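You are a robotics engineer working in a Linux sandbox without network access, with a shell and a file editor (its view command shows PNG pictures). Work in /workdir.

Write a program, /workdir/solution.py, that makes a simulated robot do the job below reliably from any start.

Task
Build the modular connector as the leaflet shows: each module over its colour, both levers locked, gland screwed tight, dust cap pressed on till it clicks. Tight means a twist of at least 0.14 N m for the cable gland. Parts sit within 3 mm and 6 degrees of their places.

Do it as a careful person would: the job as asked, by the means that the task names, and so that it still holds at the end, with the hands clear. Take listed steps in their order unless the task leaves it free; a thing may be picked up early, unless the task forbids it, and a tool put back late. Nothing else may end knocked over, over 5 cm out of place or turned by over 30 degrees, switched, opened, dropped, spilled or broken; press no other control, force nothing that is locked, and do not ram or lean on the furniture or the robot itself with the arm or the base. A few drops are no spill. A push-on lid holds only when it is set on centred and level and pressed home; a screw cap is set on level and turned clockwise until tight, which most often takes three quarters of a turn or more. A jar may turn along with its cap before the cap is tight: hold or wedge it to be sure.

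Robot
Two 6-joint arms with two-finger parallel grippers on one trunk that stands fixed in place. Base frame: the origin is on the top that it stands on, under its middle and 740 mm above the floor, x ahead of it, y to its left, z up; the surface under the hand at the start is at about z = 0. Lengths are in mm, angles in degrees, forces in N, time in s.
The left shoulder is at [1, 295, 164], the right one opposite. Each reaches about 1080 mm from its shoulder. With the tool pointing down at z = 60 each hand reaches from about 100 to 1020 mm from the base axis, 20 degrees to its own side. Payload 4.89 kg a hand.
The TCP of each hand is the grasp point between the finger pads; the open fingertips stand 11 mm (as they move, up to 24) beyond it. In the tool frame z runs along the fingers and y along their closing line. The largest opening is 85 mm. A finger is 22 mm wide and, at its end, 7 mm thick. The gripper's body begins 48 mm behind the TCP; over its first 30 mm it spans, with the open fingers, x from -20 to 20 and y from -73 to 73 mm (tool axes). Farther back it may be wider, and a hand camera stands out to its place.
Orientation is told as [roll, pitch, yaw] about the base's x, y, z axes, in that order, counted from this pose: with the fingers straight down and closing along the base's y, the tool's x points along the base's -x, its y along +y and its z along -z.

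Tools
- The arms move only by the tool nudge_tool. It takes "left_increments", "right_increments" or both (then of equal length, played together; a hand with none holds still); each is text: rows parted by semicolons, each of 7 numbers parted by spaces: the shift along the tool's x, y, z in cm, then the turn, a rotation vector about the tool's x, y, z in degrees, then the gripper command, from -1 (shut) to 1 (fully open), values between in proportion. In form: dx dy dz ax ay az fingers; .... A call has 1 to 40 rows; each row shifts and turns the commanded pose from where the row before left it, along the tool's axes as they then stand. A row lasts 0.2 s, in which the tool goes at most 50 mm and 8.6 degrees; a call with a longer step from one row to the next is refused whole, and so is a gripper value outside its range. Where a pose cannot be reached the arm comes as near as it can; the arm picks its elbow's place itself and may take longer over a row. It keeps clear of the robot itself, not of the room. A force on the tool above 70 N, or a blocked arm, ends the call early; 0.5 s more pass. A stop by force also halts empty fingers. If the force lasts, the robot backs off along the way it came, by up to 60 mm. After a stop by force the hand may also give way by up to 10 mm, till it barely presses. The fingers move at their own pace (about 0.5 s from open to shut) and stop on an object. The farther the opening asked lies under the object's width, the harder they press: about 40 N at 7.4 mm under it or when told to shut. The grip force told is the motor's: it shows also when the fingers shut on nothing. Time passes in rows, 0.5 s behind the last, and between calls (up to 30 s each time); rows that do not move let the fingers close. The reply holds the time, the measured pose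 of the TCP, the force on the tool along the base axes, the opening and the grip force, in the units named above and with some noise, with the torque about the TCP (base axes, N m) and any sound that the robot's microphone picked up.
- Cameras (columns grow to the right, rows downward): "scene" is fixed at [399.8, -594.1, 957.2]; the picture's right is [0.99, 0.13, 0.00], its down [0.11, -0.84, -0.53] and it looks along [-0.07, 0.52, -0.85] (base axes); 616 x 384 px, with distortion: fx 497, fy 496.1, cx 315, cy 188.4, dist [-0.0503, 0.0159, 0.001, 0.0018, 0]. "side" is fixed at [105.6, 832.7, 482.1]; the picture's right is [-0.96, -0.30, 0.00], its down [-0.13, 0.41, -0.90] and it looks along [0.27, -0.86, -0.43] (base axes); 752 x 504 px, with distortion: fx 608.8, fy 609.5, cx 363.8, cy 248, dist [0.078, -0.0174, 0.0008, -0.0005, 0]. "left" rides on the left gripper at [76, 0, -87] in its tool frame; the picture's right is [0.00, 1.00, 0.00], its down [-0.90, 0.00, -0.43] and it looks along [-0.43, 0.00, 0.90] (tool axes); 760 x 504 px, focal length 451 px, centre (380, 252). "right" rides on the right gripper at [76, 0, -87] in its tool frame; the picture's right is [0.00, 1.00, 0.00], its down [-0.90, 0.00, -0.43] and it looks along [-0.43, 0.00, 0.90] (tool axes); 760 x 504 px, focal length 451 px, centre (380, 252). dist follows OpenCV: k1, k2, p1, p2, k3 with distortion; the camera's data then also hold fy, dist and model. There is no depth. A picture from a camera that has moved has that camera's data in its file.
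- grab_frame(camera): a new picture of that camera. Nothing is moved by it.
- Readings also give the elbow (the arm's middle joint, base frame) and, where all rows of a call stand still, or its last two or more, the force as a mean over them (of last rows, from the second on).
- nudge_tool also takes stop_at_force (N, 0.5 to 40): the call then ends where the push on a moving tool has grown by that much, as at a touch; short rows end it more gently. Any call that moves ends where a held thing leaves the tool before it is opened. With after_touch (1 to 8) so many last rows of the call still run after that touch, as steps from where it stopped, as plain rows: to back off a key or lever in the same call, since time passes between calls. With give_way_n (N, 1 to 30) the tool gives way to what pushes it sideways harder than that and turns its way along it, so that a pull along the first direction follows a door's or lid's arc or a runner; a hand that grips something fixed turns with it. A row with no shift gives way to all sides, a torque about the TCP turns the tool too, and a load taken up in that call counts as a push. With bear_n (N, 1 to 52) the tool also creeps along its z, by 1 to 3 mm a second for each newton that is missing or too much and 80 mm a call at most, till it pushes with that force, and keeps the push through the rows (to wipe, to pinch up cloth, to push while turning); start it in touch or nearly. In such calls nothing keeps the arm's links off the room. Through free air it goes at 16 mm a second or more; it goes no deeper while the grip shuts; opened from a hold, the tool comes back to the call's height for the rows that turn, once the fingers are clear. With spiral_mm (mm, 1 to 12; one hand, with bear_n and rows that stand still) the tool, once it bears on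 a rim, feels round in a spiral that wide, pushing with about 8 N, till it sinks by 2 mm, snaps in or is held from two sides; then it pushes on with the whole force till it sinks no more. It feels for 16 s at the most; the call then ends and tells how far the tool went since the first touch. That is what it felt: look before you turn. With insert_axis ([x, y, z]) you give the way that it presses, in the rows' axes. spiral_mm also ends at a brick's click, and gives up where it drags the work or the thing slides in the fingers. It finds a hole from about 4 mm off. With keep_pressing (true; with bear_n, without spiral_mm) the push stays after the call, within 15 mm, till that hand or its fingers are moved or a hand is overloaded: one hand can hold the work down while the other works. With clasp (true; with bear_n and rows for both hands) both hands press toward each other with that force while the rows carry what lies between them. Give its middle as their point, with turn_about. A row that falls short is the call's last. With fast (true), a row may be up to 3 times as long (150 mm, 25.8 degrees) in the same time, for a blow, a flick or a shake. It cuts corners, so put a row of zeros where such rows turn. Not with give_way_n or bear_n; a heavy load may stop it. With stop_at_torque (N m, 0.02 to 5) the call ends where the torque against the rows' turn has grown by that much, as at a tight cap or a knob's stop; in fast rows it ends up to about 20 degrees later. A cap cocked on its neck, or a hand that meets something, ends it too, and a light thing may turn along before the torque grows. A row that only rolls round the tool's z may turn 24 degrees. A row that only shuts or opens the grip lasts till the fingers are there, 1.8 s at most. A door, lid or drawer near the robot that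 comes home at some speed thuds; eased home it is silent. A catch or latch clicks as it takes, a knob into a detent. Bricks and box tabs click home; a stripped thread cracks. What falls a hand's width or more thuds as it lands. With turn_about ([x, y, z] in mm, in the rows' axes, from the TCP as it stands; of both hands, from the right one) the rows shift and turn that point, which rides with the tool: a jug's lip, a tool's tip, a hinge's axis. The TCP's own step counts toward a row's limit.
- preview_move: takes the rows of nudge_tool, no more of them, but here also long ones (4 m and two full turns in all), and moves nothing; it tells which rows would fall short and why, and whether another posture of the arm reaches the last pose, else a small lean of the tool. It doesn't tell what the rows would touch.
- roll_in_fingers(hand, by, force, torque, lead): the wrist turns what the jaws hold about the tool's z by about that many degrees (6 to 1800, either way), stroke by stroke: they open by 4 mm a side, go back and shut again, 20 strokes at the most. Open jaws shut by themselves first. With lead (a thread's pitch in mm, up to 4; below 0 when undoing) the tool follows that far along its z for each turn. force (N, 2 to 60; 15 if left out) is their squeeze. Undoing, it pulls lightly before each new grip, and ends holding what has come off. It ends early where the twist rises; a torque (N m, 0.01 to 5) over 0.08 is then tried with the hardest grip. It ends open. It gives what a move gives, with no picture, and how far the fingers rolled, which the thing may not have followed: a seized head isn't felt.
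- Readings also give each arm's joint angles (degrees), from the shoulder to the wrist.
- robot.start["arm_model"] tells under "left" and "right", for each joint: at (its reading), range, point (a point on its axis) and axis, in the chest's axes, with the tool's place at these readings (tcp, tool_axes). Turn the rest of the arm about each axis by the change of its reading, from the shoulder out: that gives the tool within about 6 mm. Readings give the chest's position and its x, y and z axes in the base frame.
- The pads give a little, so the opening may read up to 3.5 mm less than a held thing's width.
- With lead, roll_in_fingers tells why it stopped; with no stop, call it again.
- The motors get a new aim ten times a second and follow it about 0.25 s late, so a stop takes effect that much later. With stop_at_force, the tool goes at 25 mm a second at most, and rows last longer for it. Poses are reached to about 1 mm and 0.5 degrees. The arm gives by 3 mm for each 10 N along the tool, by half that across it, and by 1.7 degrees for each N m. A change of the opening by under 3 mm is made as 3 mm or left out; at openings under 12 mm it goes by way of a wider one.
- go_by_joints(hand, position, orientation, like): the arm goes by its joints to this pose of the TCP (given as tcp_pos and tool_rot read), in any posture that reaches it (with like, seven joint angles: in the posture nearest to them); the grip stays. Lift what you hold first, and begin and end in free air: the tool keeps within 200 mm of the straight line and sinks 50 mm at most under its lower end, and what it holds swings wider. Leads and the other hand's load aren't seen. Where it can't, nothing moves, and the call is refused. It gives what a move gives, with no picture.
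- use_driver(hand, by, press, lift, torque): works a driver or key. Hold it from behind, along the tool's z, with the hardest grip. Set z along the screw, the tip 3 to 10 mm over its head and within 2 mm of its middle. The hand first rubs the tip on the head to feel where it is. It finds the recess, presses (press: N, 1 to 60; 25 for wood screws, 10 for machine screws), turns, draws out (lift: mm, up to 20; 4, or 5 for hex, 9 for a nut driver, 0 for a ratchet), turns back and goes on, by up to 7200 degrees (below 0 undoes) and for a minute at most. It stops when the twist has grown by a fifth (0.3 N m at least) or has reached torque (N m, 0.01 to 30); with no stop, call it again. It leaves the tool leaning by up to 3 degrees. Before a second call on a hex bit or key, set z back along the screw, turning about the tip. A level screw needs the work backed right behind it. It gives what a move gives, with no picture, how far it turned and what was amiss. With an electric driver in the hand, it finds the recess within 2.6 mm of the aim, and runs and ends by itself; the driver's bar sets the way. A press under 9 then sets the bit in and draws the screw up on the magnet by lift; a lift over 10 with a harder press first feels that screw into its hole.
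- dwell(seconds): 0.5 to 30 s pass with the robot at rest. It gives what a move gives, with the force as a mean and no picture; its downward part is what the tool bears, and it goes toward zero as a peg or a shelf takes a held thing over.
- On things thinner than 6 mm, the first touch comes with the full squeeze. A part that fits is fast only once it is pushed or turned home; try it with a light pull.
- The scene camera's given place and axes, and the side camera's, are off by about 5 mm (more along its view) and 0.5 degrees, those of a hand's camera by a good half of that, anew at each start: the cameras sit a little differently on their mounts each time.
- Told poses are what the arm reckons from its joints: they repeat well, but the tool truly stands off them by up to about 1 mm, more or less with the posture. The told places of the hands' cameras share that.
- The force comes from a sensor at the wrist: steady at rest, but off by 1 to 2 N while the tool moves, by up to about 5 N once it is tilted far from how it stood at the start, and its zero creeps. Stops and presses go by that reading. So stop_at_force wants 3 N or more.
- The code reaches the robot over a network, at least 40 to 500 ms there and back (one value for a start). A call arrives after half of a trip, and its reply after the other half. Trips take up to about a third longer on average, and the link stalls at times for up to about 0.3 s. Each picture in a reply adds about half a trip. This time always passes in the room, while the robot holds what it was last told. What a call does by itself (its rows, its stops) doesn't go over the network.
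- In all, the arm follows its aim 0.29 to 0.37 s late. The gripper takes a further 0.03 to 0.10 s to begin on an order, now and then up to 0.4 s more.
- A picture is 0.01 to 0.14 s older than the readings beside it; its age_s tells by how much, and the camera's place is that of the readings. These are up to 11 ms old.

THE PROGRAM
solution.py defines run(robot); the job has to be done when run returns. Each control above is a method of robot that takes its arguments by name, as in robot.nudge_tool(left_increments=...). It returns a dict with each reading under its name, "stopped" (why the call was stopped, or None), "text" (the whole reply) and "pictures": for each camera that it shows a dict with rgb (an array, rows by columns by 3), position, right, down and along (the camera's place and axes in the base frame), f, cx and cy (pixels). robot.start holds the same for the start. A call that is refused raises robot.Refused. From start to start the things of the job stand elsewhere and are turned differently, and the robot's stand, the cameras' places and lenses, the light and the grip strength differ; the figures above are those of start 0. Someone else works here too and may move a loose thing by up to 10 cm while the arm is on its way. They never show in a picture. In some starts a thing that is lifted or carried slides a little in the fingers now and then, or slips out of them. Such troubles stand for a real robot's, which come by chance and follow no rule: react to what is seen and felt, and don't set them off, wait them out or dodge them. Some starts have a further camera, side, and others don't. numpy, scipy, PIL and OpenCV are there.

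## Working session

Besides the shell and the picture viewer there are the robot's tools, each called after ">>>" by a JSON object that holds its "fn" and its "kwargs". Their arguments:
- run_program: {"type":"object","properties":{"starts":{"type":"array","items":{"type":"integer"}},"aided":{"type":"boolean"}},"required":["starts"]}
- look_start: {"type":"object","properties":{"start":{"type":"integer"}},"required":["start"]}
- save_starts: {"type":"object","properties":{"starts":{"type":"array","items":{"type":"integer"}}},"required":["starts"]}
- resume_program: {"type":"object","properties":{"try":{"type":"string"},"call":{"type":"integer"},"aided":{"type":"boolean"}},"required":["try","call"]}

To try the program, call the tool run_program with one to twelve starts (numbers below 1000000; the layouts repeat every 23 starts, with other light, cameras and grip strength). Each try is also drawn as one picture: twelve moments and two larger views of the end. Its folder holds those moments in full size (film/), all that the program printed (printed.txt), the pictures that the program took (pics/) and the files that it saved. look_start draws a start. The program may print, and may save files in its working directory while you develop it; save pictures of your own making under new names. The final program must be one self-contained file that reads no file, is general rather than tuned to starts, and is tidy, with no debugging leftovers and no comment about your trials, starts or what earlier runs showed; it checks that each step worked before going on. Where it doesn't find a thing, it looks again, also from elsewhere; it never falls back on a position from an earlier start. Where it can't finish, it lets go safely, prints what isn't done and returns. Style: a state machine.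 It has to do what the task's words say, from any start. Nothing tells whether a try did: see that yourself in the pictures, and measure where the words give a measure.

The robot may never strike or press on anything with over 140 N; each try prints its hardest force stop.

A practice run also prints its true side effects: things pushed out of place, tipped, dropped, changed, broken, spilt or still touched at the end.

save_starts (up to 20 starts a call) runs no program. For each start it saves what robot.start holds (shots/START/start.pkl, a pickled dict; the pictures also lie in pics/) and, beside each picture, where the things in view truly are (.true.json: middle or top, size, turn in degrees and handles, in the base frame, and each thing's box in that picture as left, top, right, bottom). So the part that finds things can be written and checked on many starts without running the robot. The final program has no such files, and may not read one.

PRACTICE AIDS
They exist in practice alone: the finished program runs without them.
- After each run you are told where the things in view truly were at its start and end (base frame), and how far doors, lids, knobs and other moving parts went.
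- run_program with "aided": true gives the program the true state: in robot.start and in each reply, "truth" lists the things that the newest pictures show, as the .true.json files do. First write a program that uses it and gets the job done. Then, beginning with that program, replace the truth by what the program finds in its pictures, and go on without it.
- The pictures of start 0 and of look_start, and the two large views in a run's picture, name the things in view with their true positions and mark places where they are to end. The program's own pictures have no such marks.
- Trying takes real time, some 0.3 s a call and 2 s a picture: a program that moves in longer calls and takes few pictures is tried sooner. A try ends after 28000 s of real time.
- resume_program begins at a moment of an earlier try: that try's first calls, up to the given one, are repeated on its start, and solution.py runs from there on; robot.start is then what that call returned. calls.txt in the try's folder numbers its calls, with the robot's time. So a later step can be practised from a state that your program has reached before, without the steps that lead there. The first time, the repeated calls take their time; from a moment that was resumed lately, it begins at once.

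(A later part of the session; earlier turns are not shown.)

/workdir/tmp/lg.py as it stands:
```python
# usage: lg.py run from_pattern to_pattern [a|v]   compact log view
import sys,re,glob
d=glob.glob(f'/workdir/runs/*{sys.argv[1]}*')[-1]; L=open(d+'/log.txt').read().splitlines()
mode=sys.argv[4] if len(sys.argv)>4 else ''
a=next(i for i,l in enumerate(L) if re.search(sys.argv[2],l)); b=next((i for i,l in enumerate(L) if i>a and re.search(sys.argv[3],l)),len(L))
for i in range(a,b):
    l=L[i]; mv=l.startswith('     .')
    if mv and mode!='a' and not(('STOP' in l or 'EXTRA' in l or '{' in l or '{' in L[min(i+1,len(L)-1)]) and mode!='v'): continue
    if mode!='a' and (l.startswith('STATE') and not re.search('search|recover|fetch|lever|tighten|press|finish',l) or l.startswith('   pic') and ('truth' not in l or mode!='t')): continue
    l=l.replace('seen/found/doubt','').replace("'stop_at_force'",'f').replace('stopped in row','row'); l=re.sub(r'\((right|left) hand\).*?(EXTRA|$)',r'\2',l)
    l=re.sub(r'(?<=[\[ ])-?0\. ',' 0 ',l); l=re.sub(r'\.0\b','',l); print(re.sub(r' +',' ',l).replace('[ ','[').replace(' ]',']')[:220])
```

>>> {"fn": "run_program", "kwargs": {"starts": [71,72,73,74,75,76,77,78,79,80,81,82], "aided": true}}

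```text
start 71: the program ran to its end; ended at 1330 s after 1312 calls; force stops 0; side effects: none; picture: runs/043_start71/film.png
truly, at the start (base frame, mm): base housing middle [241.0, -99.0, 17.0], turned -68.0 degrees; module frame middle [233.0, 246.0, 13.0], turned -82.0 degrees; guide pin middle [375.0, -60.0, 29.0], turned -90.0 degrees; guide bush middle [375.0, -100.0, 25.0], turned -90.0 degrees; power module middle [452.0, -154.0, 18.0], turned -81.0 degrees; pin module middle [335.0, -198.0, 18.0], turned -106.0 degrees; air module middle [377.0, -341.0, 18.0], turned -101.0 degrees; signal module middle [290.0, -310.0, 18.0], turned -84.0 degrees; control module middle [459.0, -217.0, 18.0], turned -93.0 degrees; earth module middle [280.0, -249.0, 18.0], turned -92.0 degrees; profile gasket middle [201.0, 80.0, 11.0], turned -12.0 degrees; connector hood middle [411.0, 287.0, 29.0], turned -73.0 degrees; cable gland middle [208.0, 376.0, 23.0], turned -92.0 degrees; dust cap middle [331.0, 52.0, 7.0], turned -100.0 degrees; leaflet middle [631.0, 10.0, 133.0], turned -98.0 degrees; parts carton middle [695.0, -420.0, 75.0], turned -92.0 degrees
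truly, at the end (base frame, mm): base housing middle [241.0, -99.0, 17.0], turned -68.0 degrees; module frame middle [241.0, -99.0, 37.0], turned -68.0 degrees; guide pin middle [219.0, -45.0, 55.0], turned -67.0 degrees; guide bush middle [264.0, -154.0, 51.0], turned -68.0 degrees; power module middle [225.0, -59.0, 47.0], turned -68.0 degrees; pin module middle [232.0, -75.0, 47.0], turned -68.0 degrees; air module middle [238.0, -91.0, 47.0], turned -68.0 degrees; signal module middle [245.0, -107.0, 47.0], turned -68.0 degrees; control module middle [251.0, -123.0, 47.0], turned -68.0 degrees; earth module middle [258.0, -140.0, 47.0], turned -68.0 degrees; profile gasket middle [242.0, -100.0, 37.0], turned -68.0 degrees; connector hood middle [242.0, -100.0, 69.0], turned -68.0 degrees; cable gland middle [172.0, 413.0, 15.0], turned -177.0 degrees; dust cap middle [331.0, 52.0, 7.0], turned -100.0 degrees; gasket rest middle [201.0, 80.0, 4.0], turned -12.0 degrees; left locking lever middle [214.0, -33.0, 48.0], turned to 52.0 degrees (shut 0.0, open 52.0)
truly, parts that move: right locking lever turns from 0 (shut) to 52 (open) degrees: -0 at the start, -0 to 52 on the way, 52 at the end; left locking lever turns from 0 (shut) to 52 (open) degrees: -0 at the start, -0 to 52 on the way, 52 at the end
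Stopped because no hand can get at it. Not done: cable gland, dust cap.

start 72: the program ran to its end; ended at 407 s after 362 calls; force stops 0; side effects: none; picture: runs/043_start72/film.png
truly, at the start (base frame, mm): base housing middle [231.0, -64.0, 17.0], turned -82.0 degrees; module frame middle [159.0, 246.0, 13.0], turned -107.0 degrees; guide pin middle [375.0, -60.0, 29.0], turned -90.0 degrees; guide bush middle [375.0, -100.0, 25.0], turned -90.0 degrees; power module middle [411.0, -186.0, 18.0], turned -128.0 degrees; pin module middle [312.0, -154.0, 18.0], turned -102.0 degrees; air module middle [399.0, -320.0, 18.0], turned -117.0 degrees; signal module middle [270.0, -296.0, 18.0], turned -96.0 degrees; control module middle [391.0, -263.0, 18.0], turned -64.0 degrees; earth module middle [279.0, -235.0, 18.0], turned -118.0 degrees; profile gasket middle [410.0, 99.0, 11.0], turned 9.0 degrees; connector hood middle [397.0, 291.0, 29.0], turned -70.0 degrees; cable gland middle [309.0, 307.0, 23.0], turned -95.0 degrees; dust cap middle [453.0, -46.0, 7.0], turned -53.0 degrees; leaflet middle [636.0, 7.0, 133.0], turned -86.0 degrees; parts carton middle [695.0, -420.0, 75.0], turned -92.0 degrees
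truly, at the end (base frame, mm): base housing middle [231.0, -64.0, 17.0], turned -82.0 degrees; module frame middle [159.0, 246.0, 13.0], turned -107.0 degrees; guide pin middle [375.0, -60.0, 29.0], turned -90.0 degrees; guide bush middle [375.0, -100.0, 25.0], turned -90.0 degrees; power module middle [411.0, -186.0, 18.0], turned -128.0 degrees; pin module middle [312.0, -154.0, 18.0], turned -102.0 degrees; air module middle [399.0, -320.0, 18.0], turned -117.0 degrees; signal module middle [270.0, -296.0, 18.0], turned -96.0 degrees; control module middle [391.0, -263.0, 18.0], turned -64.0 degrees; earth module middle [279.0, -235.0, 18.0], turned -118.0 degrees; profile gasket middle [410.0, 99.0, 11.0], turned 9.0 degrees; connector hood middle [397.0, 291.0, 29.0], turned -70.0 degrees; cable gland middle [309.0, 307.0, 23.0], turned -95.0 degrees; dust cap middle [453.0, -46.0, 7.0], turned -53.0 degrees; right locking lever middle [243.0, -149.0, 16.0], turned to -0.0 degrees (shut 0.0, open 52.0); left locking lever middle [219.0, 20.0, 16.0], turned to -0.0 degrees (shut 0.0, open 52.0)
truly, parts that move: right locking lever turns from 0 (shut) to 52 (open) degrees: -0 at the start, -0 to -0 on the way, -0 at the end; left locking lever turns from 0 (shut) to 52 (open) degrees: -0 at the start, -0 to -0 on the way, -0 at the end
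Stopped because the views of the base do not agree. Not done: everything.

start 73: the program ran to its end; ended at 772 s after 526 calls; force stops 0; side effects: none; picture: runs/043_start73/film.png
truly, at the start (base frame, mm): base housing middle [248.0, -97.0, 17.0], turned -115.0 degrees; module frame middle [170.0, 220.0, 13.0], turned -91.0 degrees; guide pin middle [375.0, -60.0, 29.0], turned -90.0 degrees; guide bush middle [375.0, -100.0, 25.0], turned -90.0 degrees; power module middle [433.0, -137.0, 18.0], turned -60.0 degrees; pin module middle [377.0, -158.0, 18.0], turned -90.0 degrees; air module middle [380.0, -219.0, 18.0], turned -77.0 degrees; signal module middle [316.0, -302.0, 18.0], turned -105.0 degrees; control module middle [437.0, -183.0, 18.0], turned -86.0 degrees; earth module middle [235.0, -295.0, 18.0], turned -116.0 degrees; profile gasket middle [233.0, 44.0, 11.0], turned 7.0 degrees; connector hood middle [399.0, 284.0, 29.0], turned -64.0 degrees; cable gland middle [299.0, 396.0, 23.0], turned -56.0 degrees; dust cap middle [350.0, 42.0, 7.0], turned -107.0 degrees; leaflet middle [650.0, -29.0, 133.0], turned -106.0 degrees; parts carton middle [695.0, -420.0, 75.0], turned -92.0 degrees
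truly, at the end (base frame, mm): base housing middle [252.0, -97.0, 17.0], turned -118.0 degrees; module frame middle [253.0, -97.0, 37.0], turned -118.0 degrees; guide pin middle [281.0, -45.0, 55.0], turned -118.0 degrees; guide bush middle [225.0, -149.0, 51.0], turned -118.0 degrees; power module middle [273.0, -59.0, 47.0], turned -118.0 degrees; pin module middle [265.0, -74.0, 47.0], turned -118.0 degrees; air module middle [257.0, -89.0, 47.0], turned -118.0 degrees; signal module middle [249.0, -105.0, 47.0], turned -118.0 degrees; control module middle [241.0, -120.0, 47.0], turned -118.0 degrees; earth module middle [232.0, -135.0, 47.0], turned -118.0 degrees; profile gasket middle [253.0, -96.0, 37.0], turned 62.0 degrees; connector hood middle [253.0, -96.0, 69.0], turned -118.0 degrees; cable gland middle [253.0, -96.0, 112.0], turned -173.0 degrees; dust cap middle [253.0, -96.0, 135.0], turned 142.0 degrees; right locking lever middle [219.0, -160.0, 48.0], turned to 52.0 degrees (shut 0.0, open 52.0); left locking lever middle [286.0, -34.0, 48.0], turned to 52.0 degrees (shut 0.0, open 52.0)
truly, parts that move: right locking lever turns from 0 (shut) to 52 (open) degrees: -0 at the start, -0 to 52 on the way, 52 at the end; left locking lever turns from 0 (shut) to 52 (open) degrees: -0 at the start, -0 to 52 on the way, 52 at the end
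The connector is built.

start 74: the program ran to its end; ended at 726 s after 512 calls; force stops 0; side effects: none; picture: runs/043_start74/film.png
truly, at the start (base frame, mm): base housing middle [253.0, -83.0, 17.0], turned -66.0 degrees; module frame middle [182.0, 280.0, 13.0], turned -115.0 degrees; guide pin middle [375.0, -60.0, 29.0], turned -90.0 degrees; guide bush middle [375.0, -100.0, 25.0], turned -90.0 degrees; power module middle [484.0, -109.0, 18.0], turned -120.0 degrees; pin module middle [381.0, -182.0, 18.0], turned -109.0 degrees; air module middle [374.0, -332.0, 18.0], turned -77.0 degrees; signal module middle [245.0, -346.0, 18.0], turned -72.0 degrees; control module middle [416.0, -265.0, 18.0], turned -124.0 degrees; earth module middle [274.0, -196.0, 18.0], turned -81.0 degrees; profile gasket middle [318.0, 114.0, 11.0], turned 32.0 degrees; connector hood middle [440.0, 280.0, 29.0], turned -71.0 degrees; cable gland middle [357.0, 415.0, 23.0], turned -114.0 degrees; dust cap middle [349.0, 8.0, 7.0], turned -88.0 degrees; leaflet middle [643.0, -50.0, 133.0], turned -89.0 degrees; parts carton middle [695.0, -420.0, 75.0], turned -92.0 degrees
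truly, at the end (base frame, mm): base housing middle [256.0, -86.0, 17.0], turned -66.0 degrees; module frame middle [256.0, -85.0, 37.0], turned -66.0 degrees; guide pin middle [232.0, -31.0, 55.0], turned -66.0 degrees; guide bush middle [280.0, -140.0, 51.0], turned -66.0 degrees; power module middle [239.0, -46.0, 47.0], turned -66.0 degrees; pin module middle [246.0, -61.0, 47.0], turned -66.0 degrees; air module middle [252.0, -77.0, 47.0], turned -66.0 degrees; signal module middle [259.0, -93.0, 47.0], turned -66.0 degrees; control module middle [266.0, -109.0, 47.0], turned -66.0 degrees; earth module middle [274.0, -125.0, 47.0], turned -66.0 degrees; profile gasket middle [256.0, -85.0, 37.0], turned 114.0 degrees; connector hood middle [256.0, -84.0, 69.0], turned -66.0 degrees; cable gland middle [256.0, -84.0, 112.0], turned 131.0 degrees; dust cap middle [256.0, -84.0, 135.0], turned 162.0 degrees; right locking lever middle [284.0, -151.0, 48.0], turned to 52.0 degrees (shut 0.0, open 52.0); left locking lever middle [227.0, -20.0, 48.0], turned to 52.0 degrees (shut 0.0, open 52.0)
truly, parts that move: right locking lever turns from 0 (shut) to 52 (open) degrees: -0 at the start, -0 to 52 on the way, 52 at the end; left locking lever turns from 0 (shut) to 52 (open) degrees: -0 at the start, -0 to 52 on the way, 52 at the end
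The connector is built.

start 75: the program ran to its end; ended at 768 s after 535 calls; force stops 0; side effects: none; picture: runs/043_start75/film.png
truly, at the start (base frame, mm): base housing middle [235.0, -98.0, 17.0], turned -81.0 degrees; module frame middle [247.0, 265.0, 13.0], turned -88.0 degrees; guide pin middle [375.0, -60.0, 29.0], turned -90.0 degrees; guide bush middle [375.0, -100.0, 25.0], turned -90.0 degrees; power module middle [317.0, -167.0, 18.0], turned -115.0 degrees; pin module middle [317.0, -221.0, 18.0], turned -96.0 degrees; air module middle [358.0, -357.0, 18.0], turned -121.0 degrees; signal module middle [339.0, -299.0, 18.0], turned -60.0 degrees; control module middle [446.0, -243.0, 18.0], turned -68.0 degrees; earth module middle [393.0, -163.0, 18.0], turned -90.0 degrees; profile gasket middle [165.0, 55.0, 11.0], turned 22.0 degrees; connector hood middle [440.0, 273.0, 29.0], turned -124.0 degrees; cable gland middle [260.0, 405.0, 23.0], turned -103.0 degrees; dust cap middle [294.0, 68.0, 7.0], turned -129.0 degrees; leaflet middle [664.0, -23.0, 133.0], turned -94.0 degrees; parts carton middle [695.0, -420.0, 75.0], turned -92.0 degrees
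truly, at the end (base frame, mm): base housing middle [239.0, -99.0, 17.0], turned -81.0 degrees; module frame middle [239.0, -99.0, 37.0], turned -81.0 degrees; guide pin middle [230.0, -40.0, 55.0], turned -81.0 degrees; guide bush middle [248.0, -157.0, 51.0], turned -81.0 degrees; power module middle [233.0, -56.0, 47.0], turned -81.0 degrees; pin module middle [235.0, -73.0, 47.0], turned -81.0 degrees; air module middle [238.0, -90.0, 47.0], turned -82.0 degrees; signal module middle [240.0, -107.0, 47.0], turned -81.0 degrees; control module middle [243.0, -124.0, 47.0], turned -81.0 degrees; earth module middle [246.0, -142.0, 47.0], turned -81.0 degrees; profile gasket middle [239.0, -98.0, 37.0], turned 99.0 degrees; connector hood middle [239.0, -99.0, 69.0], turned -81.0 degrees; cable gland middle [239.0, -99.0, 112.0], turned 147.0 degrees; dust cap middle [239.0, -99.0, 135.0], turned 121.0 degrees; right locking lever middle [250.0, -170.0, 48.0], turned to 52.0 degrees (shut 0.0, open 52.0); left locking lever middle [228.0, -28.0, 48.0], turned to 52.0 degrees (shut 0.0, open 52.0)
truly, parts that move: right locking lever turns from 0 (shut) to 52 (open) degrees: -0 at the start, -0 to 52 on the way, 52 at the end; left locking lever turns from 0 (shut) to 52 (open) degrees: -0 at the start, -0 to 52 on the way, 52 at the end
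The connector is built.

start 76: the program ran to its end; ended at 814 s after 518 calls; force stops 0; side effects: none; picture: runs/043_start76/film.png
truly, at the start (base frame, mm): base housing middle [257.0, -60.0, 17.0], turned -95.0 degrees; module frame middle [165.0, 157.0, 13.0], turned -83.0 degrees; guide pin middle [375.0, -60.0, 29.0], turned -90.0 degrees; guide bush middle [375.0, -100.0, 25.0], turned -90.0 degrees; power module middle [418.0, -179.0, 18.0], turned -130.0 degrees; pin module middle [290.0, -218.0, 18.0], turned -116.0 degrees; air module middle [236.0, -337.0, 18.0], turned -122.0 degrees; signal module middle [185.0, -208.0, 18.0], turned -58.0 degrees; control module middle [479.0, -168.0, 18.0], turned -68.0 degrees; earth module middle [384.0, -243.0, 18.0], turned -84.0 degrees; profile gasket middle [365.0, 104.0, 11.0], turned 11.0 degrees; connector hood middle [451.0, 250.0, 29.0], turned -78.0 degrees; cable gland middle [240.0, 374.0, 23.0], turned -66.0 degrees; dust cap middle [436.0, -97.0, 7.0], turned -108.0 degrees; parts carton middle [695.0, -420.0, 75.0], turned -92.0 degrees; leaflet middle [618.0, -25.0, 133.0], turned -90.0 degrees
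truly, at the end (base frame, mm): base housing middle [261.0, -59.0, 17.0], turned -96.0 degrees; guide pin middle [267.0, 0.0, 55.0], turned -96.0 degrees; guide bush middle [255.0, -117.0, 51.0], turned -96.0 degrees; power module middle [265.0, -16.0, 47.0], turned -96.0 degrees; pin module middle [264.0, -33.0, 47.0], turned -96.0 degrees; air module middle [262.0, -50.0, 47.0], turned -96.0 degrees; signal module middle [260.0, -67.0, 47.0], turned -96.0 degrees; control module middle [259.0, -85.0, 47.0], turned -96.0 degrees; earth module middle [257.0, -102.0, 47.0], turned -96.0 degrees; profile gasket middle [262.0, -58.0, 37.0], turned 84.0 degrees; connector hood middle [262.0, -58.0, 69.0], turned -96.0 degrees; cable gland middle [262.0, -58.0, 112.0], turned -167.0 degrees; dust cap middle [262.0, -58.0, 135.0], turned 144.0 degrees; right locking lever middle [253.0, -130.0, 48.0], turned to 52.0 degrees (shut 0.0, open 52.0); left locking lever middle [268.0, 12.0, 48.0], turned to 52.0 degrees (shut 0.0, open 52.0); leaflet middle [618.0, -25.0, 133.0], turned -90.0 degrees
truly, parts that move: right locking lever turns from 0 (shut) to 52 (open) degrees: -0 at the start, -0 to 52 on the way, 52 at the end; left locking lever turns from 0 (shut) to 52 (open) degrees: -0 at the start, -0 to 52 on the way, 52 at the end
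The connector is built.

start 77: the program ran to its end; ended at 881 s after 597 calls; force stops 0; side effects: none; picture: runs/043_start77/film.png
truly, at the start (base frame, mm): base housing middle [230.0, -82.0, 17.0], turned -70.0 degrees; module frame middle [156.0, 158.0, 13.0], turned -82.0 degrees; guide pin middle [375.0, -60.0, 29.0], turned -90.0 degrees; guide bush middle [375.0, -100.0, 25.0], turned -90.0 degrees; power module middle [435.0, -74.0, 18.0], turned -113.0 degrees; pin module middle [338.0, -182.0, 18.0], turned -88.0 degrees; air module middle [427.0, -273.0, 18.0], turned -62.0 degrees; signal module middle [194.0, -201.0, 18.0], turned -103.0 degrees; control module middle [363.0, -217.0, 18.0], turned -96.0 degrees; earth module middle [274.0, -222.0, 18.0], turned -75.0 degrees; profile gasket middle [342.0, 144.0, 11.0], turned -19.0 degrees; connector hood middle [386.0, 291.0, 29.0], turned -97.0 degrees; cable gland middle [227.0, 406.0, 23.0], turned -92.0 degrees; dust cap middle [324.0, -23.0, 7.0], turned -76.0 degrees; leaflet middle [647.0, 34.0, 133.0], turned -84.0 degrees; parts carton middle [695.0, -420.0, 75.0], turned -92.0 degrees
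truly, at the end (base frame, mm): base housing middle [234.0, -80.0, 17.0], turned -71.0 degrees; module frame middle [234.0, -80.0, 37.0], turned -71.0 degrees; guide pin middle [215.0, -24.0, 55.0], turned -71.0 degrees; guide bush middle [254.0, -137.0, 51.0], turned -71.0 degrees; power module middle [220.0, -40.0, 47.0], turned -71.0 degrees; pin module middle [226.0, -55.0, 47.0], turned -71.0 degrees; air module middle [231.0, -72.0, 47.0], turned -71.0 degrees; signal module middle [237.0, -88.0, 47.0], turned -71.0 degrees; control module middle [243.0, -105.0, 47.0], turned -70.0 degrees; earth module middle [249.0, -121.0, 47.0], turned -71.0 degrees; profile gasket middle [234.0, -80.0, 37.0], turned -71.0 degrees; connector hood middle [235.0, -80.0, 69.0], turned -71.0 degrees; cable gland middle [235.0, -80.0, 112.0], turned 162.0 degrees; dust cap middle [235.0, -80.0, 135.0], turned 131.0 degrees; right locking lever middle [257.0, -148.0, 48.0], turned to 52.0 degrees (shut 0.0, open 52.0); left locking lever middle [211.0, -12.0, 48.0], turned to 51.9 degrees (shut 0.0, open 52.0)
truly, parts that move: right locking lever turns from 0 (shut) to 52 (open) degrees: -0 at the start, -0 to 52 on the way, 52 at the end; left locking lever turns from 0 (shut) to 52 (open) degrees: -0 at the start, -0 to 52 on the way, 51.9 at the end
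The connector is built.

start 78: the program ran to its end; ended at 833 s after 577 calls; force stops 0; side effects: none; picture: runs/043_start78/film.png
truly, at the start (base frame, mm): base housing middle [277.0, -90.0, 17.0], turned -80.0 degrees; module frame middle [170.0, 260.0, 13.0], turned -84.0 degrees; guide pin middle [375.0, -60.0, 29.0], turned -90.0 degrees; guide bush middle [375.0, -100.0, 25.0], turned -90.0 degrees; power module middle [463.0, -113.0, 18.0], turned -115.0 degrees; pin module middle [176.0, -115.0, 18.0], turned -61.0 degrees; air module middle [276.0, -215.0, 18.0], turned -105.0 degrees; signal module middle [177.0, -202.0, 18.0], turned -97.0 degrees; control module middle [468.0, -190.0, 18.0], turned -73.0 degrees; earth module middle [183.0, -255.0, 18.0], turned -100.0 degrees; profile gasket middle [314.0, 96.0, 11.0], turned 13.0 degrees; connector hood middle [425.0, 269.0, 29.0], turned -69.0 degrees; cable gland middle [287.0, 337.0, 23.0], turned -59.0 degrees; dust cap middle [440.0, -16.0, 7.0], turned -114.0 degrees; leaflet middle [655.0, -25.0, 133.0], turned -85.0 degrees; parts carton middle [695.0, -420.0, 75.0], turned -92.0 degrees
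truly, at the end (base frame, mm): base housing middle [281.0, -89.0, 17.0], turned -80.0 degrees; module frame middle [282.0, -89.0, 37.0], turned -80.0 degrees; guide pin middle [272.0, -31.0, 55.0], turned -80.0 degrees; guide bush middle [292.0, -148.0, 51.0], turned -92.0 degrees; power module middle [274.0, -46.0, 47.0], turned -80.0 degrees; pin module middle [278.0, -63.0, 47.0], turned -80.0 degrees; air module middle [281.0, -81.0, 47.0], turned -80.0 degrees; signal module middle [284.0, -98.0, 47.0], turned -79.0 degrees; control module middle [286.0, -115.0, 47.0], turned -80.0 degrees; earth module middle [289.0, -133.0, 47.0], turned -80.0 degrees; profile gasket middle [282.0, -89.0, 37.0], turned 100.0 degrees; connector hood middle [282.0, -89.0, 69.0], turned -80.0 degrees; cable gland middle [282.0, -89.0, 112.0], turned -170.0 degrees; dust cap middle [282.0, -89.0, 135.0], turned 133.0 degrees; right locking lever middle [294.0, -160.0, 48.0], turned to 52.0 degrees (shut 0.0, open 52.0); left locking lever middle [269.0, -19.0, 48.0], turned to 51.9 degrees (shut 0.0, open 52.0)
truly, parts that move: right locking lever turns from 0 (shut) to 52 (open) degrees: -0 at the start, -0 to 52 on the way, 52 at the end; left locking lever turns from 0 (shut) to 52 (open) degrees: -0 at the start, -0 to 52 on the way, 51.9 at the end
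The connector is built.

start 79: the program ran to its end; ended at 859 s after 552 calls; force stops 0; side effects: none; picture: runs/043_start79/film.png
truly, at the start (base frame, mm): base housing middle [273.0, -26.0, 17.0], turned -68.0 degrees; module frame middle [264.0, 258.0, 13.0], turned -73.0 degrees; guide pin middle [375.0, -60.0, 29.0], turned -90.0 degrees; guide bush middle [375.0, -100.0, 25.0], turned -90.0 degrees; power module middle [383.0, -150.0, 18.0], turned -73.0 degrees; pin module middle [178.0, -136.0, 18.0], turned -119.0 degrees; air module middle [467.0, -294.0, 18.0], turned -77.0 degrees; signal module middle [402.0, -301.0, 18.0], turned -100.0 degrees; control module middle [243.0, -205.0, 18.0], turned -99.0 degrees; earth module middle [321.0, -303.0, 18.0], turned -121.0 degrees; profile gasket middle [218.0, 115.0, 11.0], turned 1.0 degrees; connector hood middle [370.0, 248.0, 29.0], turned -105.0 degrees; cable gland middle [327.0, 371.0, 23.0], turned -118.0 degrees; dust cap middle [432.0, -58.0, 7.0], turned -108.0 degrees; leaflet middle [633.0, -22.0, 133.0], turned -89.0 degrees; parts carton middle [695.0, -420.0, 75.0], turned -92.0 degrees
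truly, at the end (base frame, mm): base housing middle [274.0, -24.0, 17.0], turned -67.0 degrees; module frame middle [274.0, -24.0, 37.0], turned -67.0 degrees; guide pin middle [251.0, 30.0, 55.0], turned -87.0 degrees; guide bush middle [298.0, -78.0, 51.0], turned -67.0 degrees; power module middle [257.0, 15.0, 47.0], turned -67.0 degrees; pin module middle [264.0, -1.0, 47.0], turned -67.0 degrees; air module middle [271.0, -17.0, 47.0], turned -67.0 degrees; signal module middle [278.0, -32.0, 47.0], turned -66.0 degrees; control module middle [285.0, -48.0, 47.0], turned -67.0 degrees; earth module middle [291.0, -64.0, 47.0], turned -67.0 degrees; profile gasket middle [275.0, -24.0, 37.0], turned -67.0 degrees; connector hood middle [275.0, -24.0, 69.0], turned -67.0 degrees; cable gland middle [275.0, -24.0, 112.0], turned 143.0 degrees; dust cap middle [275.0, -24.0, 135.0], turned 146.0 degrees; right locking lever middle [302.0, -90.0, 48.0], turned to 52.0 degrees (shut 0.0, open 52.0); left locking lever middle [246.0, 42.0, 48.0], turned to 51.9 degrees (shut 0.0, open 52.0)
truly, parts that move: right locking lever turns from 0 (shut) to 52 (open) degrees: -0 at the start, -0 to 52 on the way, 52 at the end; left locking lever turns from 0 (shut) to 52 (open) degrees: -0 at the start, -0 to 52 on the way, 51.9 at the end
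The connector is built.

start 80: the program ran to its end; ended at 813 s after 636 calls; force stops 0; side effects: none; picture: runs/043_start80/film.png
truly, at the start (base frame, mm): base housing middle [289.0, -88.0, 17.0], turned -77.0 degrees; module frame middle [334.0, 244.0, 13.0], turned -107.0 degrees; guide pin middle [375.0, -60.0, 29.0], turned -90.0 degrees; guide bush middle [375.0, -100.0, 25.0], turned -90.0 degrees; power module middle [491.0, -104.0, 18.0], turned -104.0 degrees; pin module middle [339.0, -207.0, 18.0], turned -105.0 degrees; air module middle [432.0, -223.0, 18.0], turned -73.0 degrees; signal module middle [198.0, -218.0, 18.0], turned -56.0 degrees; control module middle [386.0, -270.0, 18.0], turned -124.0 degrees; earth module middle [260.0, -235.0, 18.0], turned -73.0 degrees; profile gasket middle [323.0, 91.0, 11.0], turned 7.0 degrees; connector hood middle [437.0, 280.0, 29.0], turned -100.0 degrees; cable gland middle [212.0, 332.0, 23.0], turned -59.0 degrees; dust cap middle [440.0, -43.0, 7.0], turned -92.0 degrees; parts carton middle [695.0, -420.0, 75.0], turned -92.0 degrees; leaflet middle [665.0, -9.0, 133.0], turned -85.0 degrees
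truly, at the end (base frame, mm): base housing middle [296.0, -91.0, 17.0], turned -77.0 degrees; module frame middle [297.0, -91.0, 37.0], turned -77.0 degrees; guide pin middle [283.0, -33.0, 55.0], turned -77.0 degrees; guide bush middle [310.0, -148.0, 51.0], turned -77.0 degrees; power module middle [287.0, -49.0, 47.0], turned -77.0 degrees; pin module middle [291.0, -66.0, 47.0], turned -77.0 degrees; air module middle [294.0, -82.0, 47.0], turned -77.0 degrees; signal module middle [299.0, -99.0, 47.0], turned -77.0 degrees; control module middle [303.0, -116.0, 47.0], turned -77.0 degrees; earth module middle [307.0, -134.0, 47.0], turned -77.0 degrees; profile gasket middle [297.0, -91.0, 37.0], turned -77.0 degrees; connector hood middle [297.0, -91.0, 69.0], turned -77.0 degrees; cable gland middle [297.0, -91.0, 112.0], turned -166.0 degrees; dust cap middle [297.0, -91.0, 135.0], turned 158.0 degrees; right locking lever middle [312.0, -160.0, 48.0], turned to 52.0 degrees (shut 0.0, open 52.0); left locking lever middle [280.0, -21.0, 48.0], turned to 52.0 degrees (shut 0.0, open 52.0)
truly, parts that move: right locking lever turns from 0 (shut) to 52 (open) degrees: -0 at the start, -0 to 52 on the way, 52 at the end; left locking lever turns from 0 (shut) to 52 (open) degrees: -0 at the start, -0 to 52 on the way, 52 at the end
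The connector is built.

start 81: the program ran to its end; ended at 711 s after 549 calls; force stops 0; side effects: none; picture: runs/043_start81/film.png
truly, at the start (base frame, mm): base housing middle [263.0, -78.0, 17.0], turned -88.0 degrees; module frame middle [278.0, 228.0, 13.0], turned -84.0 degrees; guide pin middle [375.0, -60.0, 29.0], turned -90.0 degrees; guide bush middle [375.0, -100.0, 25.0], turned -90.0 degrees; power module middle [356.0, -201.0, 18.0], turned -81.0 degrees; pin module middle [170.0, -195.0, 18.0], turned -105.0 degrees; air module middle [424.0, -188.0, 18.0], turned -82.0 degrees; signal module middle [360.0, -330.0, 18.0], turned -74.0 degrees; control module middle [432.0, -129.0, 18.0], turned -78.0 degrees; earth module middle [281.0, -303.0, 18.0], turned -104.0 degrees; profile gasket middle [263.0, 104.0, 11.0], turned 6.0 degrees; connector hood middle [438.0, 264.0, 29.0], turned -73.0 degrees; cable gland middle [229.0, 415.0, 23.0], turned -86.0 degrees; dust cap middle [387.0, 2.0, 7.0], turned -94.0 degrees; leaflet middle [649.0, 54.0, 133.0], turned -90.0 degrees; parts carton middle [695.0, -420.0, 75.0], turned -92.0 degrees
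truly, at the end (base frame, mm): base housing middle [267.0, -78.0, 17.0], turned -88.0 degrees; module frame middle [268.0, -78.0, 37.0], turned -88.0 degrees; guide pin middle [266.0, -18.0, 55.0], turned -88.0 degrees; guide bush middle [269.0, -137.0, 51.0], turned -87.0 degrees; power module middle [266.0, -34.0, 47.0], turned -88.0 degrees; pin module middle [267.0, -51.0, 47.0], turned -88.0 degrees; air module middle [268.0, -69.0, 47.0], turned -88.0 degrees; signal module middle [268.0, -86.0, 47.0], turned -88.0 degrees; control module middle [268.0, -104.0, 47.0], turned -88.0 degrees; earth module middle [269.0, -121.0, 47.0], turned -88.0 degrees; profile gasket middle [268.0, -77.0, 37.0], turned 92.0 degrees; connector hood middle [268.0, -77.0, 69.0], turned -88.0 degrees; cable gland middle [268.0, -77.0, 112.0], turned 163.0 degrees; dust cap middle [268.0, -77.0, 135.0], turned 155.0 degrees; right locking lever middle [270.0, -150.0, 48.0], turned to 52.0 degrees (shut 0.0, open 52.0); left locking lever middle [265.0, -6.0, 48.0], turned to 52.0 degrees (shut 0.0, open 52.0)
truly, parts that move: right locking lever turns from 0 (shut) to 52 (open) degrees: -0 at the start, -0 to 52 on the way, 52 at the end; left locking lever turns from 0 (shut) to 52 (open) degrees: -0 at the start, -0 to 52 on the way, 52 at the end
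The connector is built.

start 82: the program ran to its end; ended at 704 s after 520 calls; force stops 0; side effects: none; picture: runs/043_start82/film.png
truly, at the start (base frame, mm): base housing middle [288.0, -58.0, 17.0], turned -73.0 degrees; module frame middle [244.0, 239.0, 13.0], turned -102.0 degrees; guide pin middle [375.0, -60.0, 29.0], turned -90.0 degrees; guide bush middle [375.0, -100.0, 25.0], turned -90.0 degrees; power module middle [364.0, -209.0, 18.0], turned -60.0 degrees; pin module middle [174.0, -179.0, 18.0], turned -109.0 degrees; air module middle [453.0, -216.0, 18.0], turned -127.0 degrees; signal module middle [367.0, -322.0, 18.0], turned -84.0 degrees; control module middle [285.0, -211.0, 18.0], turned -129.0 degrees; earth module middle [337.0, -275.0, 18.0], turned -101.0 degrees; profile gasket middle [314.0, 110.0, 11.0], turned 0.0 degrees; connector hood middle [400.0, 264.0, 29.0], turned -81.0 degrees; cable gland middle [248.0, 359.0, 23.0], turned -79.0 degrees; dust cap middle [417.0, 14.0, 7.0], turned -103.0 degrees; parts carton middle [695.0, -420.0, 75.0], turned -92.0 degrees; leaflet middle [639.0, 34.0, 133.0], turned -104.0 degrees
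truly, at the end (base frame, mm): base housing middle [292.0, -58.0, 17.0], turned -74.0 degrees; module frame middle [292.0, -57.0, 37.0], turned -74.0 degrees; guide pin middle [276.0, -1.0, 55.0], turned -74.0 degrees; guide bush middle [308.0, -114.0, 51.0], turned -75.0 degrees; power module middle [281.0, -16.0, 47.0], turned -74.0 degrees; pin module middle [285.0, -32.0, 47.0], turned -75.0 degrees; air module middle [290.0, -49.0, 47.0], turned -75.0 degrees; signal module middle [295.0, -66.0, 47.0], turned -75.0 degrees; control module middle [299.0, -83.0, 47.0], turned -75.0 degrees; earth module middle [304.0, -99.0, 47.0], turned -75.0 degrees; profile gasket middle [292.0, -57.0, 37.0], turned -75.0 degrees; connector hood middle [292.0, -57.0, 69.0], turned -75.0 degrees; cable gland middle [292.0, -57.0, 112.0], turned 169.0 degrees; dust cap middle [292.0, -57.0, 135.0], turned 149.0 degrees; right locking lever middle [311.0, -127.0, 48.0], turned to 52.0 degrees (shut 0.0, open 52.0); left locking lever middle [272.0, 11.0, 48.0], turned to 52.0 degrees (shut 0.0, open 52.0)
truly, parts that move: right locking lever turns from 0 (shut) to 52 (open) degrees: -0 at the start, -0 to 52 on the way, 52 at the end; left locking lever turns from 0 (shut) to 52 (open) degrees: -0 at the start, -0 to 52 on the way, 52 at the end
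The connector is built.
```

```bash
cd /workdir; python3 tmp/sm.py 043 | cut -c1-420; python3 tmp/rc.py 043_start71 1300; python3 tmp/lg.py 043_start72 'STATE study' 'STATE recover' a | cut -c1-200; grep -E 'calibrate|find' runs/043_start72/log.txt
```

```text
043_start71 #19 insert:module  base[-3,0,1]; #80 lock_lever:hoo base[3,0,-1]; fetch:cable gland x6; grasp:cable gland Setback('it slipped out of the fingers'); fetch:cable gland Setback('no hand can get at it'); fetch:cable gland Setback('no hand can get at it'); fetch:cable gland Setback('no hand can get at it'); fetch:cable gland Setback('no hand can get at it'); fetch:cable gland Setback('no hand can get at it'); 
043_start72 study_base: Setback('the views of the base do not agree'); study_base: Setback('the views of the base do not agree'); study_base: Setback('the views of the base do not agree'); study_base: Setback('the views of the base do not agree'); study_base: Setback('the views of the base do not agree'); study_base: Setback('the views of the base do not agree'); study_base: Setback('the views of the base do not agre
043_start73 #59 insert:yellow  base[0,0,-2]; #80 lock_lever:hoo base[3,1,0]; slide hood 1.8
043_start74 #19 insert:module  base[-1,-3,0]; #78 lock_lever:hoo base[2,-1,0]; #90 verify:dust ca base[2,1,0]; slide module frame 2.0
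043_start75 #78 lock_lever:hoo base[2,-1,0]; #85 verify:cable g base[2,0,0]
043_start76 #78 lock_lever:hoo base[2,0,0]; #88 verify:dust ca base[2,1,-1]
043_start77 #90 lock_lever:hoo base[3,0,-1]; #97 verify:cable g base[1,2,0]; grasp:gasket x2; fetch:gasket x2; fetch:hood x1; aim:gasket Setback('it slipped out of the fingers')
043_start78 #89 lock_lever:hoo base[2,-1,0]; #96 verify:cable g base[2,2,0]; grasp:gasket x3; fetch:gasket x1; aim:gasket Setback('it slipped out of the fingers')
043_start79 #72 insert:green m base[-3,0,1]; #86 lock_lever:hoo base[2,0,0]; #93 verify:cable g base[2,2,0]; grasp:module frame x2; slide module frame 7.4; slide yellow module 1.9
043_start80 #102 lock_lever:hoo base[2,-1,0]; #109 verify:cable g base[3,0,0]; #115 insert:dust ca base[2,-2,0]; grasp:blue module x2; grasp:hood x2; slide yellow module 2.2; grasp:blue module Setback('it slipped out of the fingers'); grasp:hood Setback('it slipped out of the fingers')
043_start81 #83 lock_lever:hoo base[2,0,0]; #90 verify:cable g base[2,0,0]; grasp:hood x2
043_start82 #77 lock_lever:hoo base[2,0,0]; #84 verify:cable g base[2,0,-1]; slide module frame 6.0; slide hood 2.0
== 043_start71

 !grasp:cable gland ('it slipped out of the fingers')
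 search:cable gland@463 TRUE[172,413,15] -177 tilt 93 0.62p1[171,412,-174]|0.49p1[171,412,3] 0.58p1[171,413,-177]|0.55p1[171,413,-177]
 fetch:cable gland@513
 !fetch:cable gland ('no hand can get at it')
 search:cable gland@588 0.57p0[526,-169,-68]|0.38p0[548,-48,-68] 0.26p0[552,-152,-68]|0.25p0[551,-164,-68] 0.43p0[567,-55,-68]|0.32p0[570,-45,-68] 0.33p0[571,-10,-68]|0.31p0[578,-21,-68] 0.46p0[555,-103,-68]|0.41p0[162,405,-68] 0.44p0[577,-61,-68]|0.28p0[580,-103,-68] 0.57p1[171,413,-178]|0.41p1[171,412,6]
 fetch:cable gland@713
 !fetch:cable gland ('no hand can get at it')
 search:cable gland@788 0.38p0[163,398,-68]|0.34p0[186,408,-68] 0.54p1[171,413,-177]|0.44p1[171,413,-176]
 fetch:cable gland@842
 !fetch:cable gland ('no hand can get at it')
 search:cable gland@917 0.56p1[173,412,-175]|0.53p1[173,413,7] 0.6p1[171,413,-178]|0.39p1[172,413,3]
 fetch:cable gland@974
 !fetch:cable gland ('no hand can get at it')
 search:cable gland@1049 0.36p0[170,404,-68]|0.35p0[195,408,-68] 0.55p1[171,413,-178]|0.36p1[172,413,5]
 fetch:cable gland@1103
 !fetch:cable gland ('no hand can get at it')
 search:cable gland@1178 0.6p1[173,412,-178]|0.46p1[173,412,7] 0.66p1[171,413,-178]|0.41p1[172,413,4]
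 fetch:cable gland@1235
 !fetch:cable gland
STATE study_base: call 3 t 7.7
 . 6 10 r [420.6,-250.6,269.5] [0.1,19.9,0.1] [-0.3,-0.5,-0.4] T 0 w 85.1 0 
 pic 1 call 7
 . 10 12.7 r [289.3,-249.8,270.4] [0.1,19.8,0] [-0.1,-0.9,-0.3] T -0.03 w 85.1 0 
 pic 2 call 11
 . 14 16.2 r [289.8,0.3,269.8] [-0.1,20.3,0.1] [-0.2,-0.5,-0.4] T -0.01 w 85.1 0 
 pic 3 call 15
 . 18 18.9 r [419.9,-0.4,269.8] [-0.2,19.9,0] [-0.4,-0.5,-0.6] T -0.01 w 85.1 0.1 
 pic 4 call 19
 . 22 22.4 r [420.9,249.4,270.9] [0.1,20.2,-0.3] [-0.2,-0.6,-0.5] T -0.02 w 85.1 0 
 pic 5 call 23
 . 26 25.2 r [290.2,249.6,269.7] [-0.1,19.8,0.2] [0,-0.6,-1.2] T -0.01 w 85.1 0.1 
 pic 6 call 27
 find [(0.94, [238, -63, -82]), (0.69, [240, -71, -82])]
 . 30 33.8 r [237.3,-63.1,134.6] [0.1,0,98.4] [0.2,0,0.8] T 0.01 w 85.1 0 
 pic 7 call 31
 . 34 36.3 r [298,-54,160.2] [0.1,0,98.4] [-0.5,0,-0.2] T -0.01 w 85.1 0 
 pic 8 call 35
 . 38 40.6 r [237.5,-62.8,199.3] [0.1,-0.3,8.2] [0.5,-0.5,0.1] T -0.01 w 85.1 0.1 
 pic 9 call 39
 . 42 43.1 r [238.6,-63.4,135.5] [0.3,0.2,8.3] [-0.1,0.1,0.5] T 0.02 w 85.1 0.1 
 pic 10 call 43
 . 46 47.4 r [238.5,-63.6,135.3] [-0.1,-0.1,-81.8] [0.3,0.1,0.2] T 0.01 w 85.1 0.1 
 pic 11 call 47
 . 50 56.2 r [238.2,-63.6,134.1] [0.2,0.2,-171.5] [-0.2,-0.3,0.5] T 0.02 w 85.1 0.2 
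 pic 12 call 51
 calibrate 6 [3.34 -3.86 0.56 0.03 -0.26 -0.22] [1. 0.61]
SETBACK study_base: Setback('the views of the base do not agree')
    find [(0.94, [238.0, -63.0, -82.0]), (0.69, [240.0, -71.0, -82.0])]
    calibrate 6 [ 3.34 -3.86  0.56  0.03 -0.26 -0.22] [1.   0.61]
    find [(0.94, [238.0, -63.0, -82.0]), (0.69, [240.0, -81.0, -82.0])]
    calibrate 6 [ 4.87 -1.14  4.74  0.68 -0.65  0.04] [1.   0.47]
    find [(0.93, [238.0, -63.0, -82.0]), (0.67, [240.0, -70.0, -82.0])]
    calibrate 6 [ 0.4  -1.53 -0.03  0.3  -0.07 -0.04] [1.   0.45]
    find [(0.93, [238.0, -62.0, -82.0]), (0.67, [241.0, -80.0, -82.0])]
    calibrate 6 [ 4.39 -0.6   4.81  0.86 -0.51 -0.31] [1.   0.46]
    find [(0.93, [238.0, -63.0, -82.0]), (0.71, [237.0, -52.0, -81.0])]
    calibrate 6 [ 5.21 -1.6   8.77  0.64 -0.72 -0.06] [1.   0.33]
    find [(0.93, [238.0, -63.0, -82.0]), (0.71, [237.0, -52.0, -82.0])]
    calibrate 6 [ 3.94 -2.5   3.77  0.3  -0.35 -0.68] [1.   0.49]
    find [(0.92, [238.0, -63.0, -82.0]), (0.68, [236.0, -53.0, -82.0])]
    calibrate 6 [ 3.6  -1.28  4.88  0.42 -0.76 -0.41] [1.   0.46]
```

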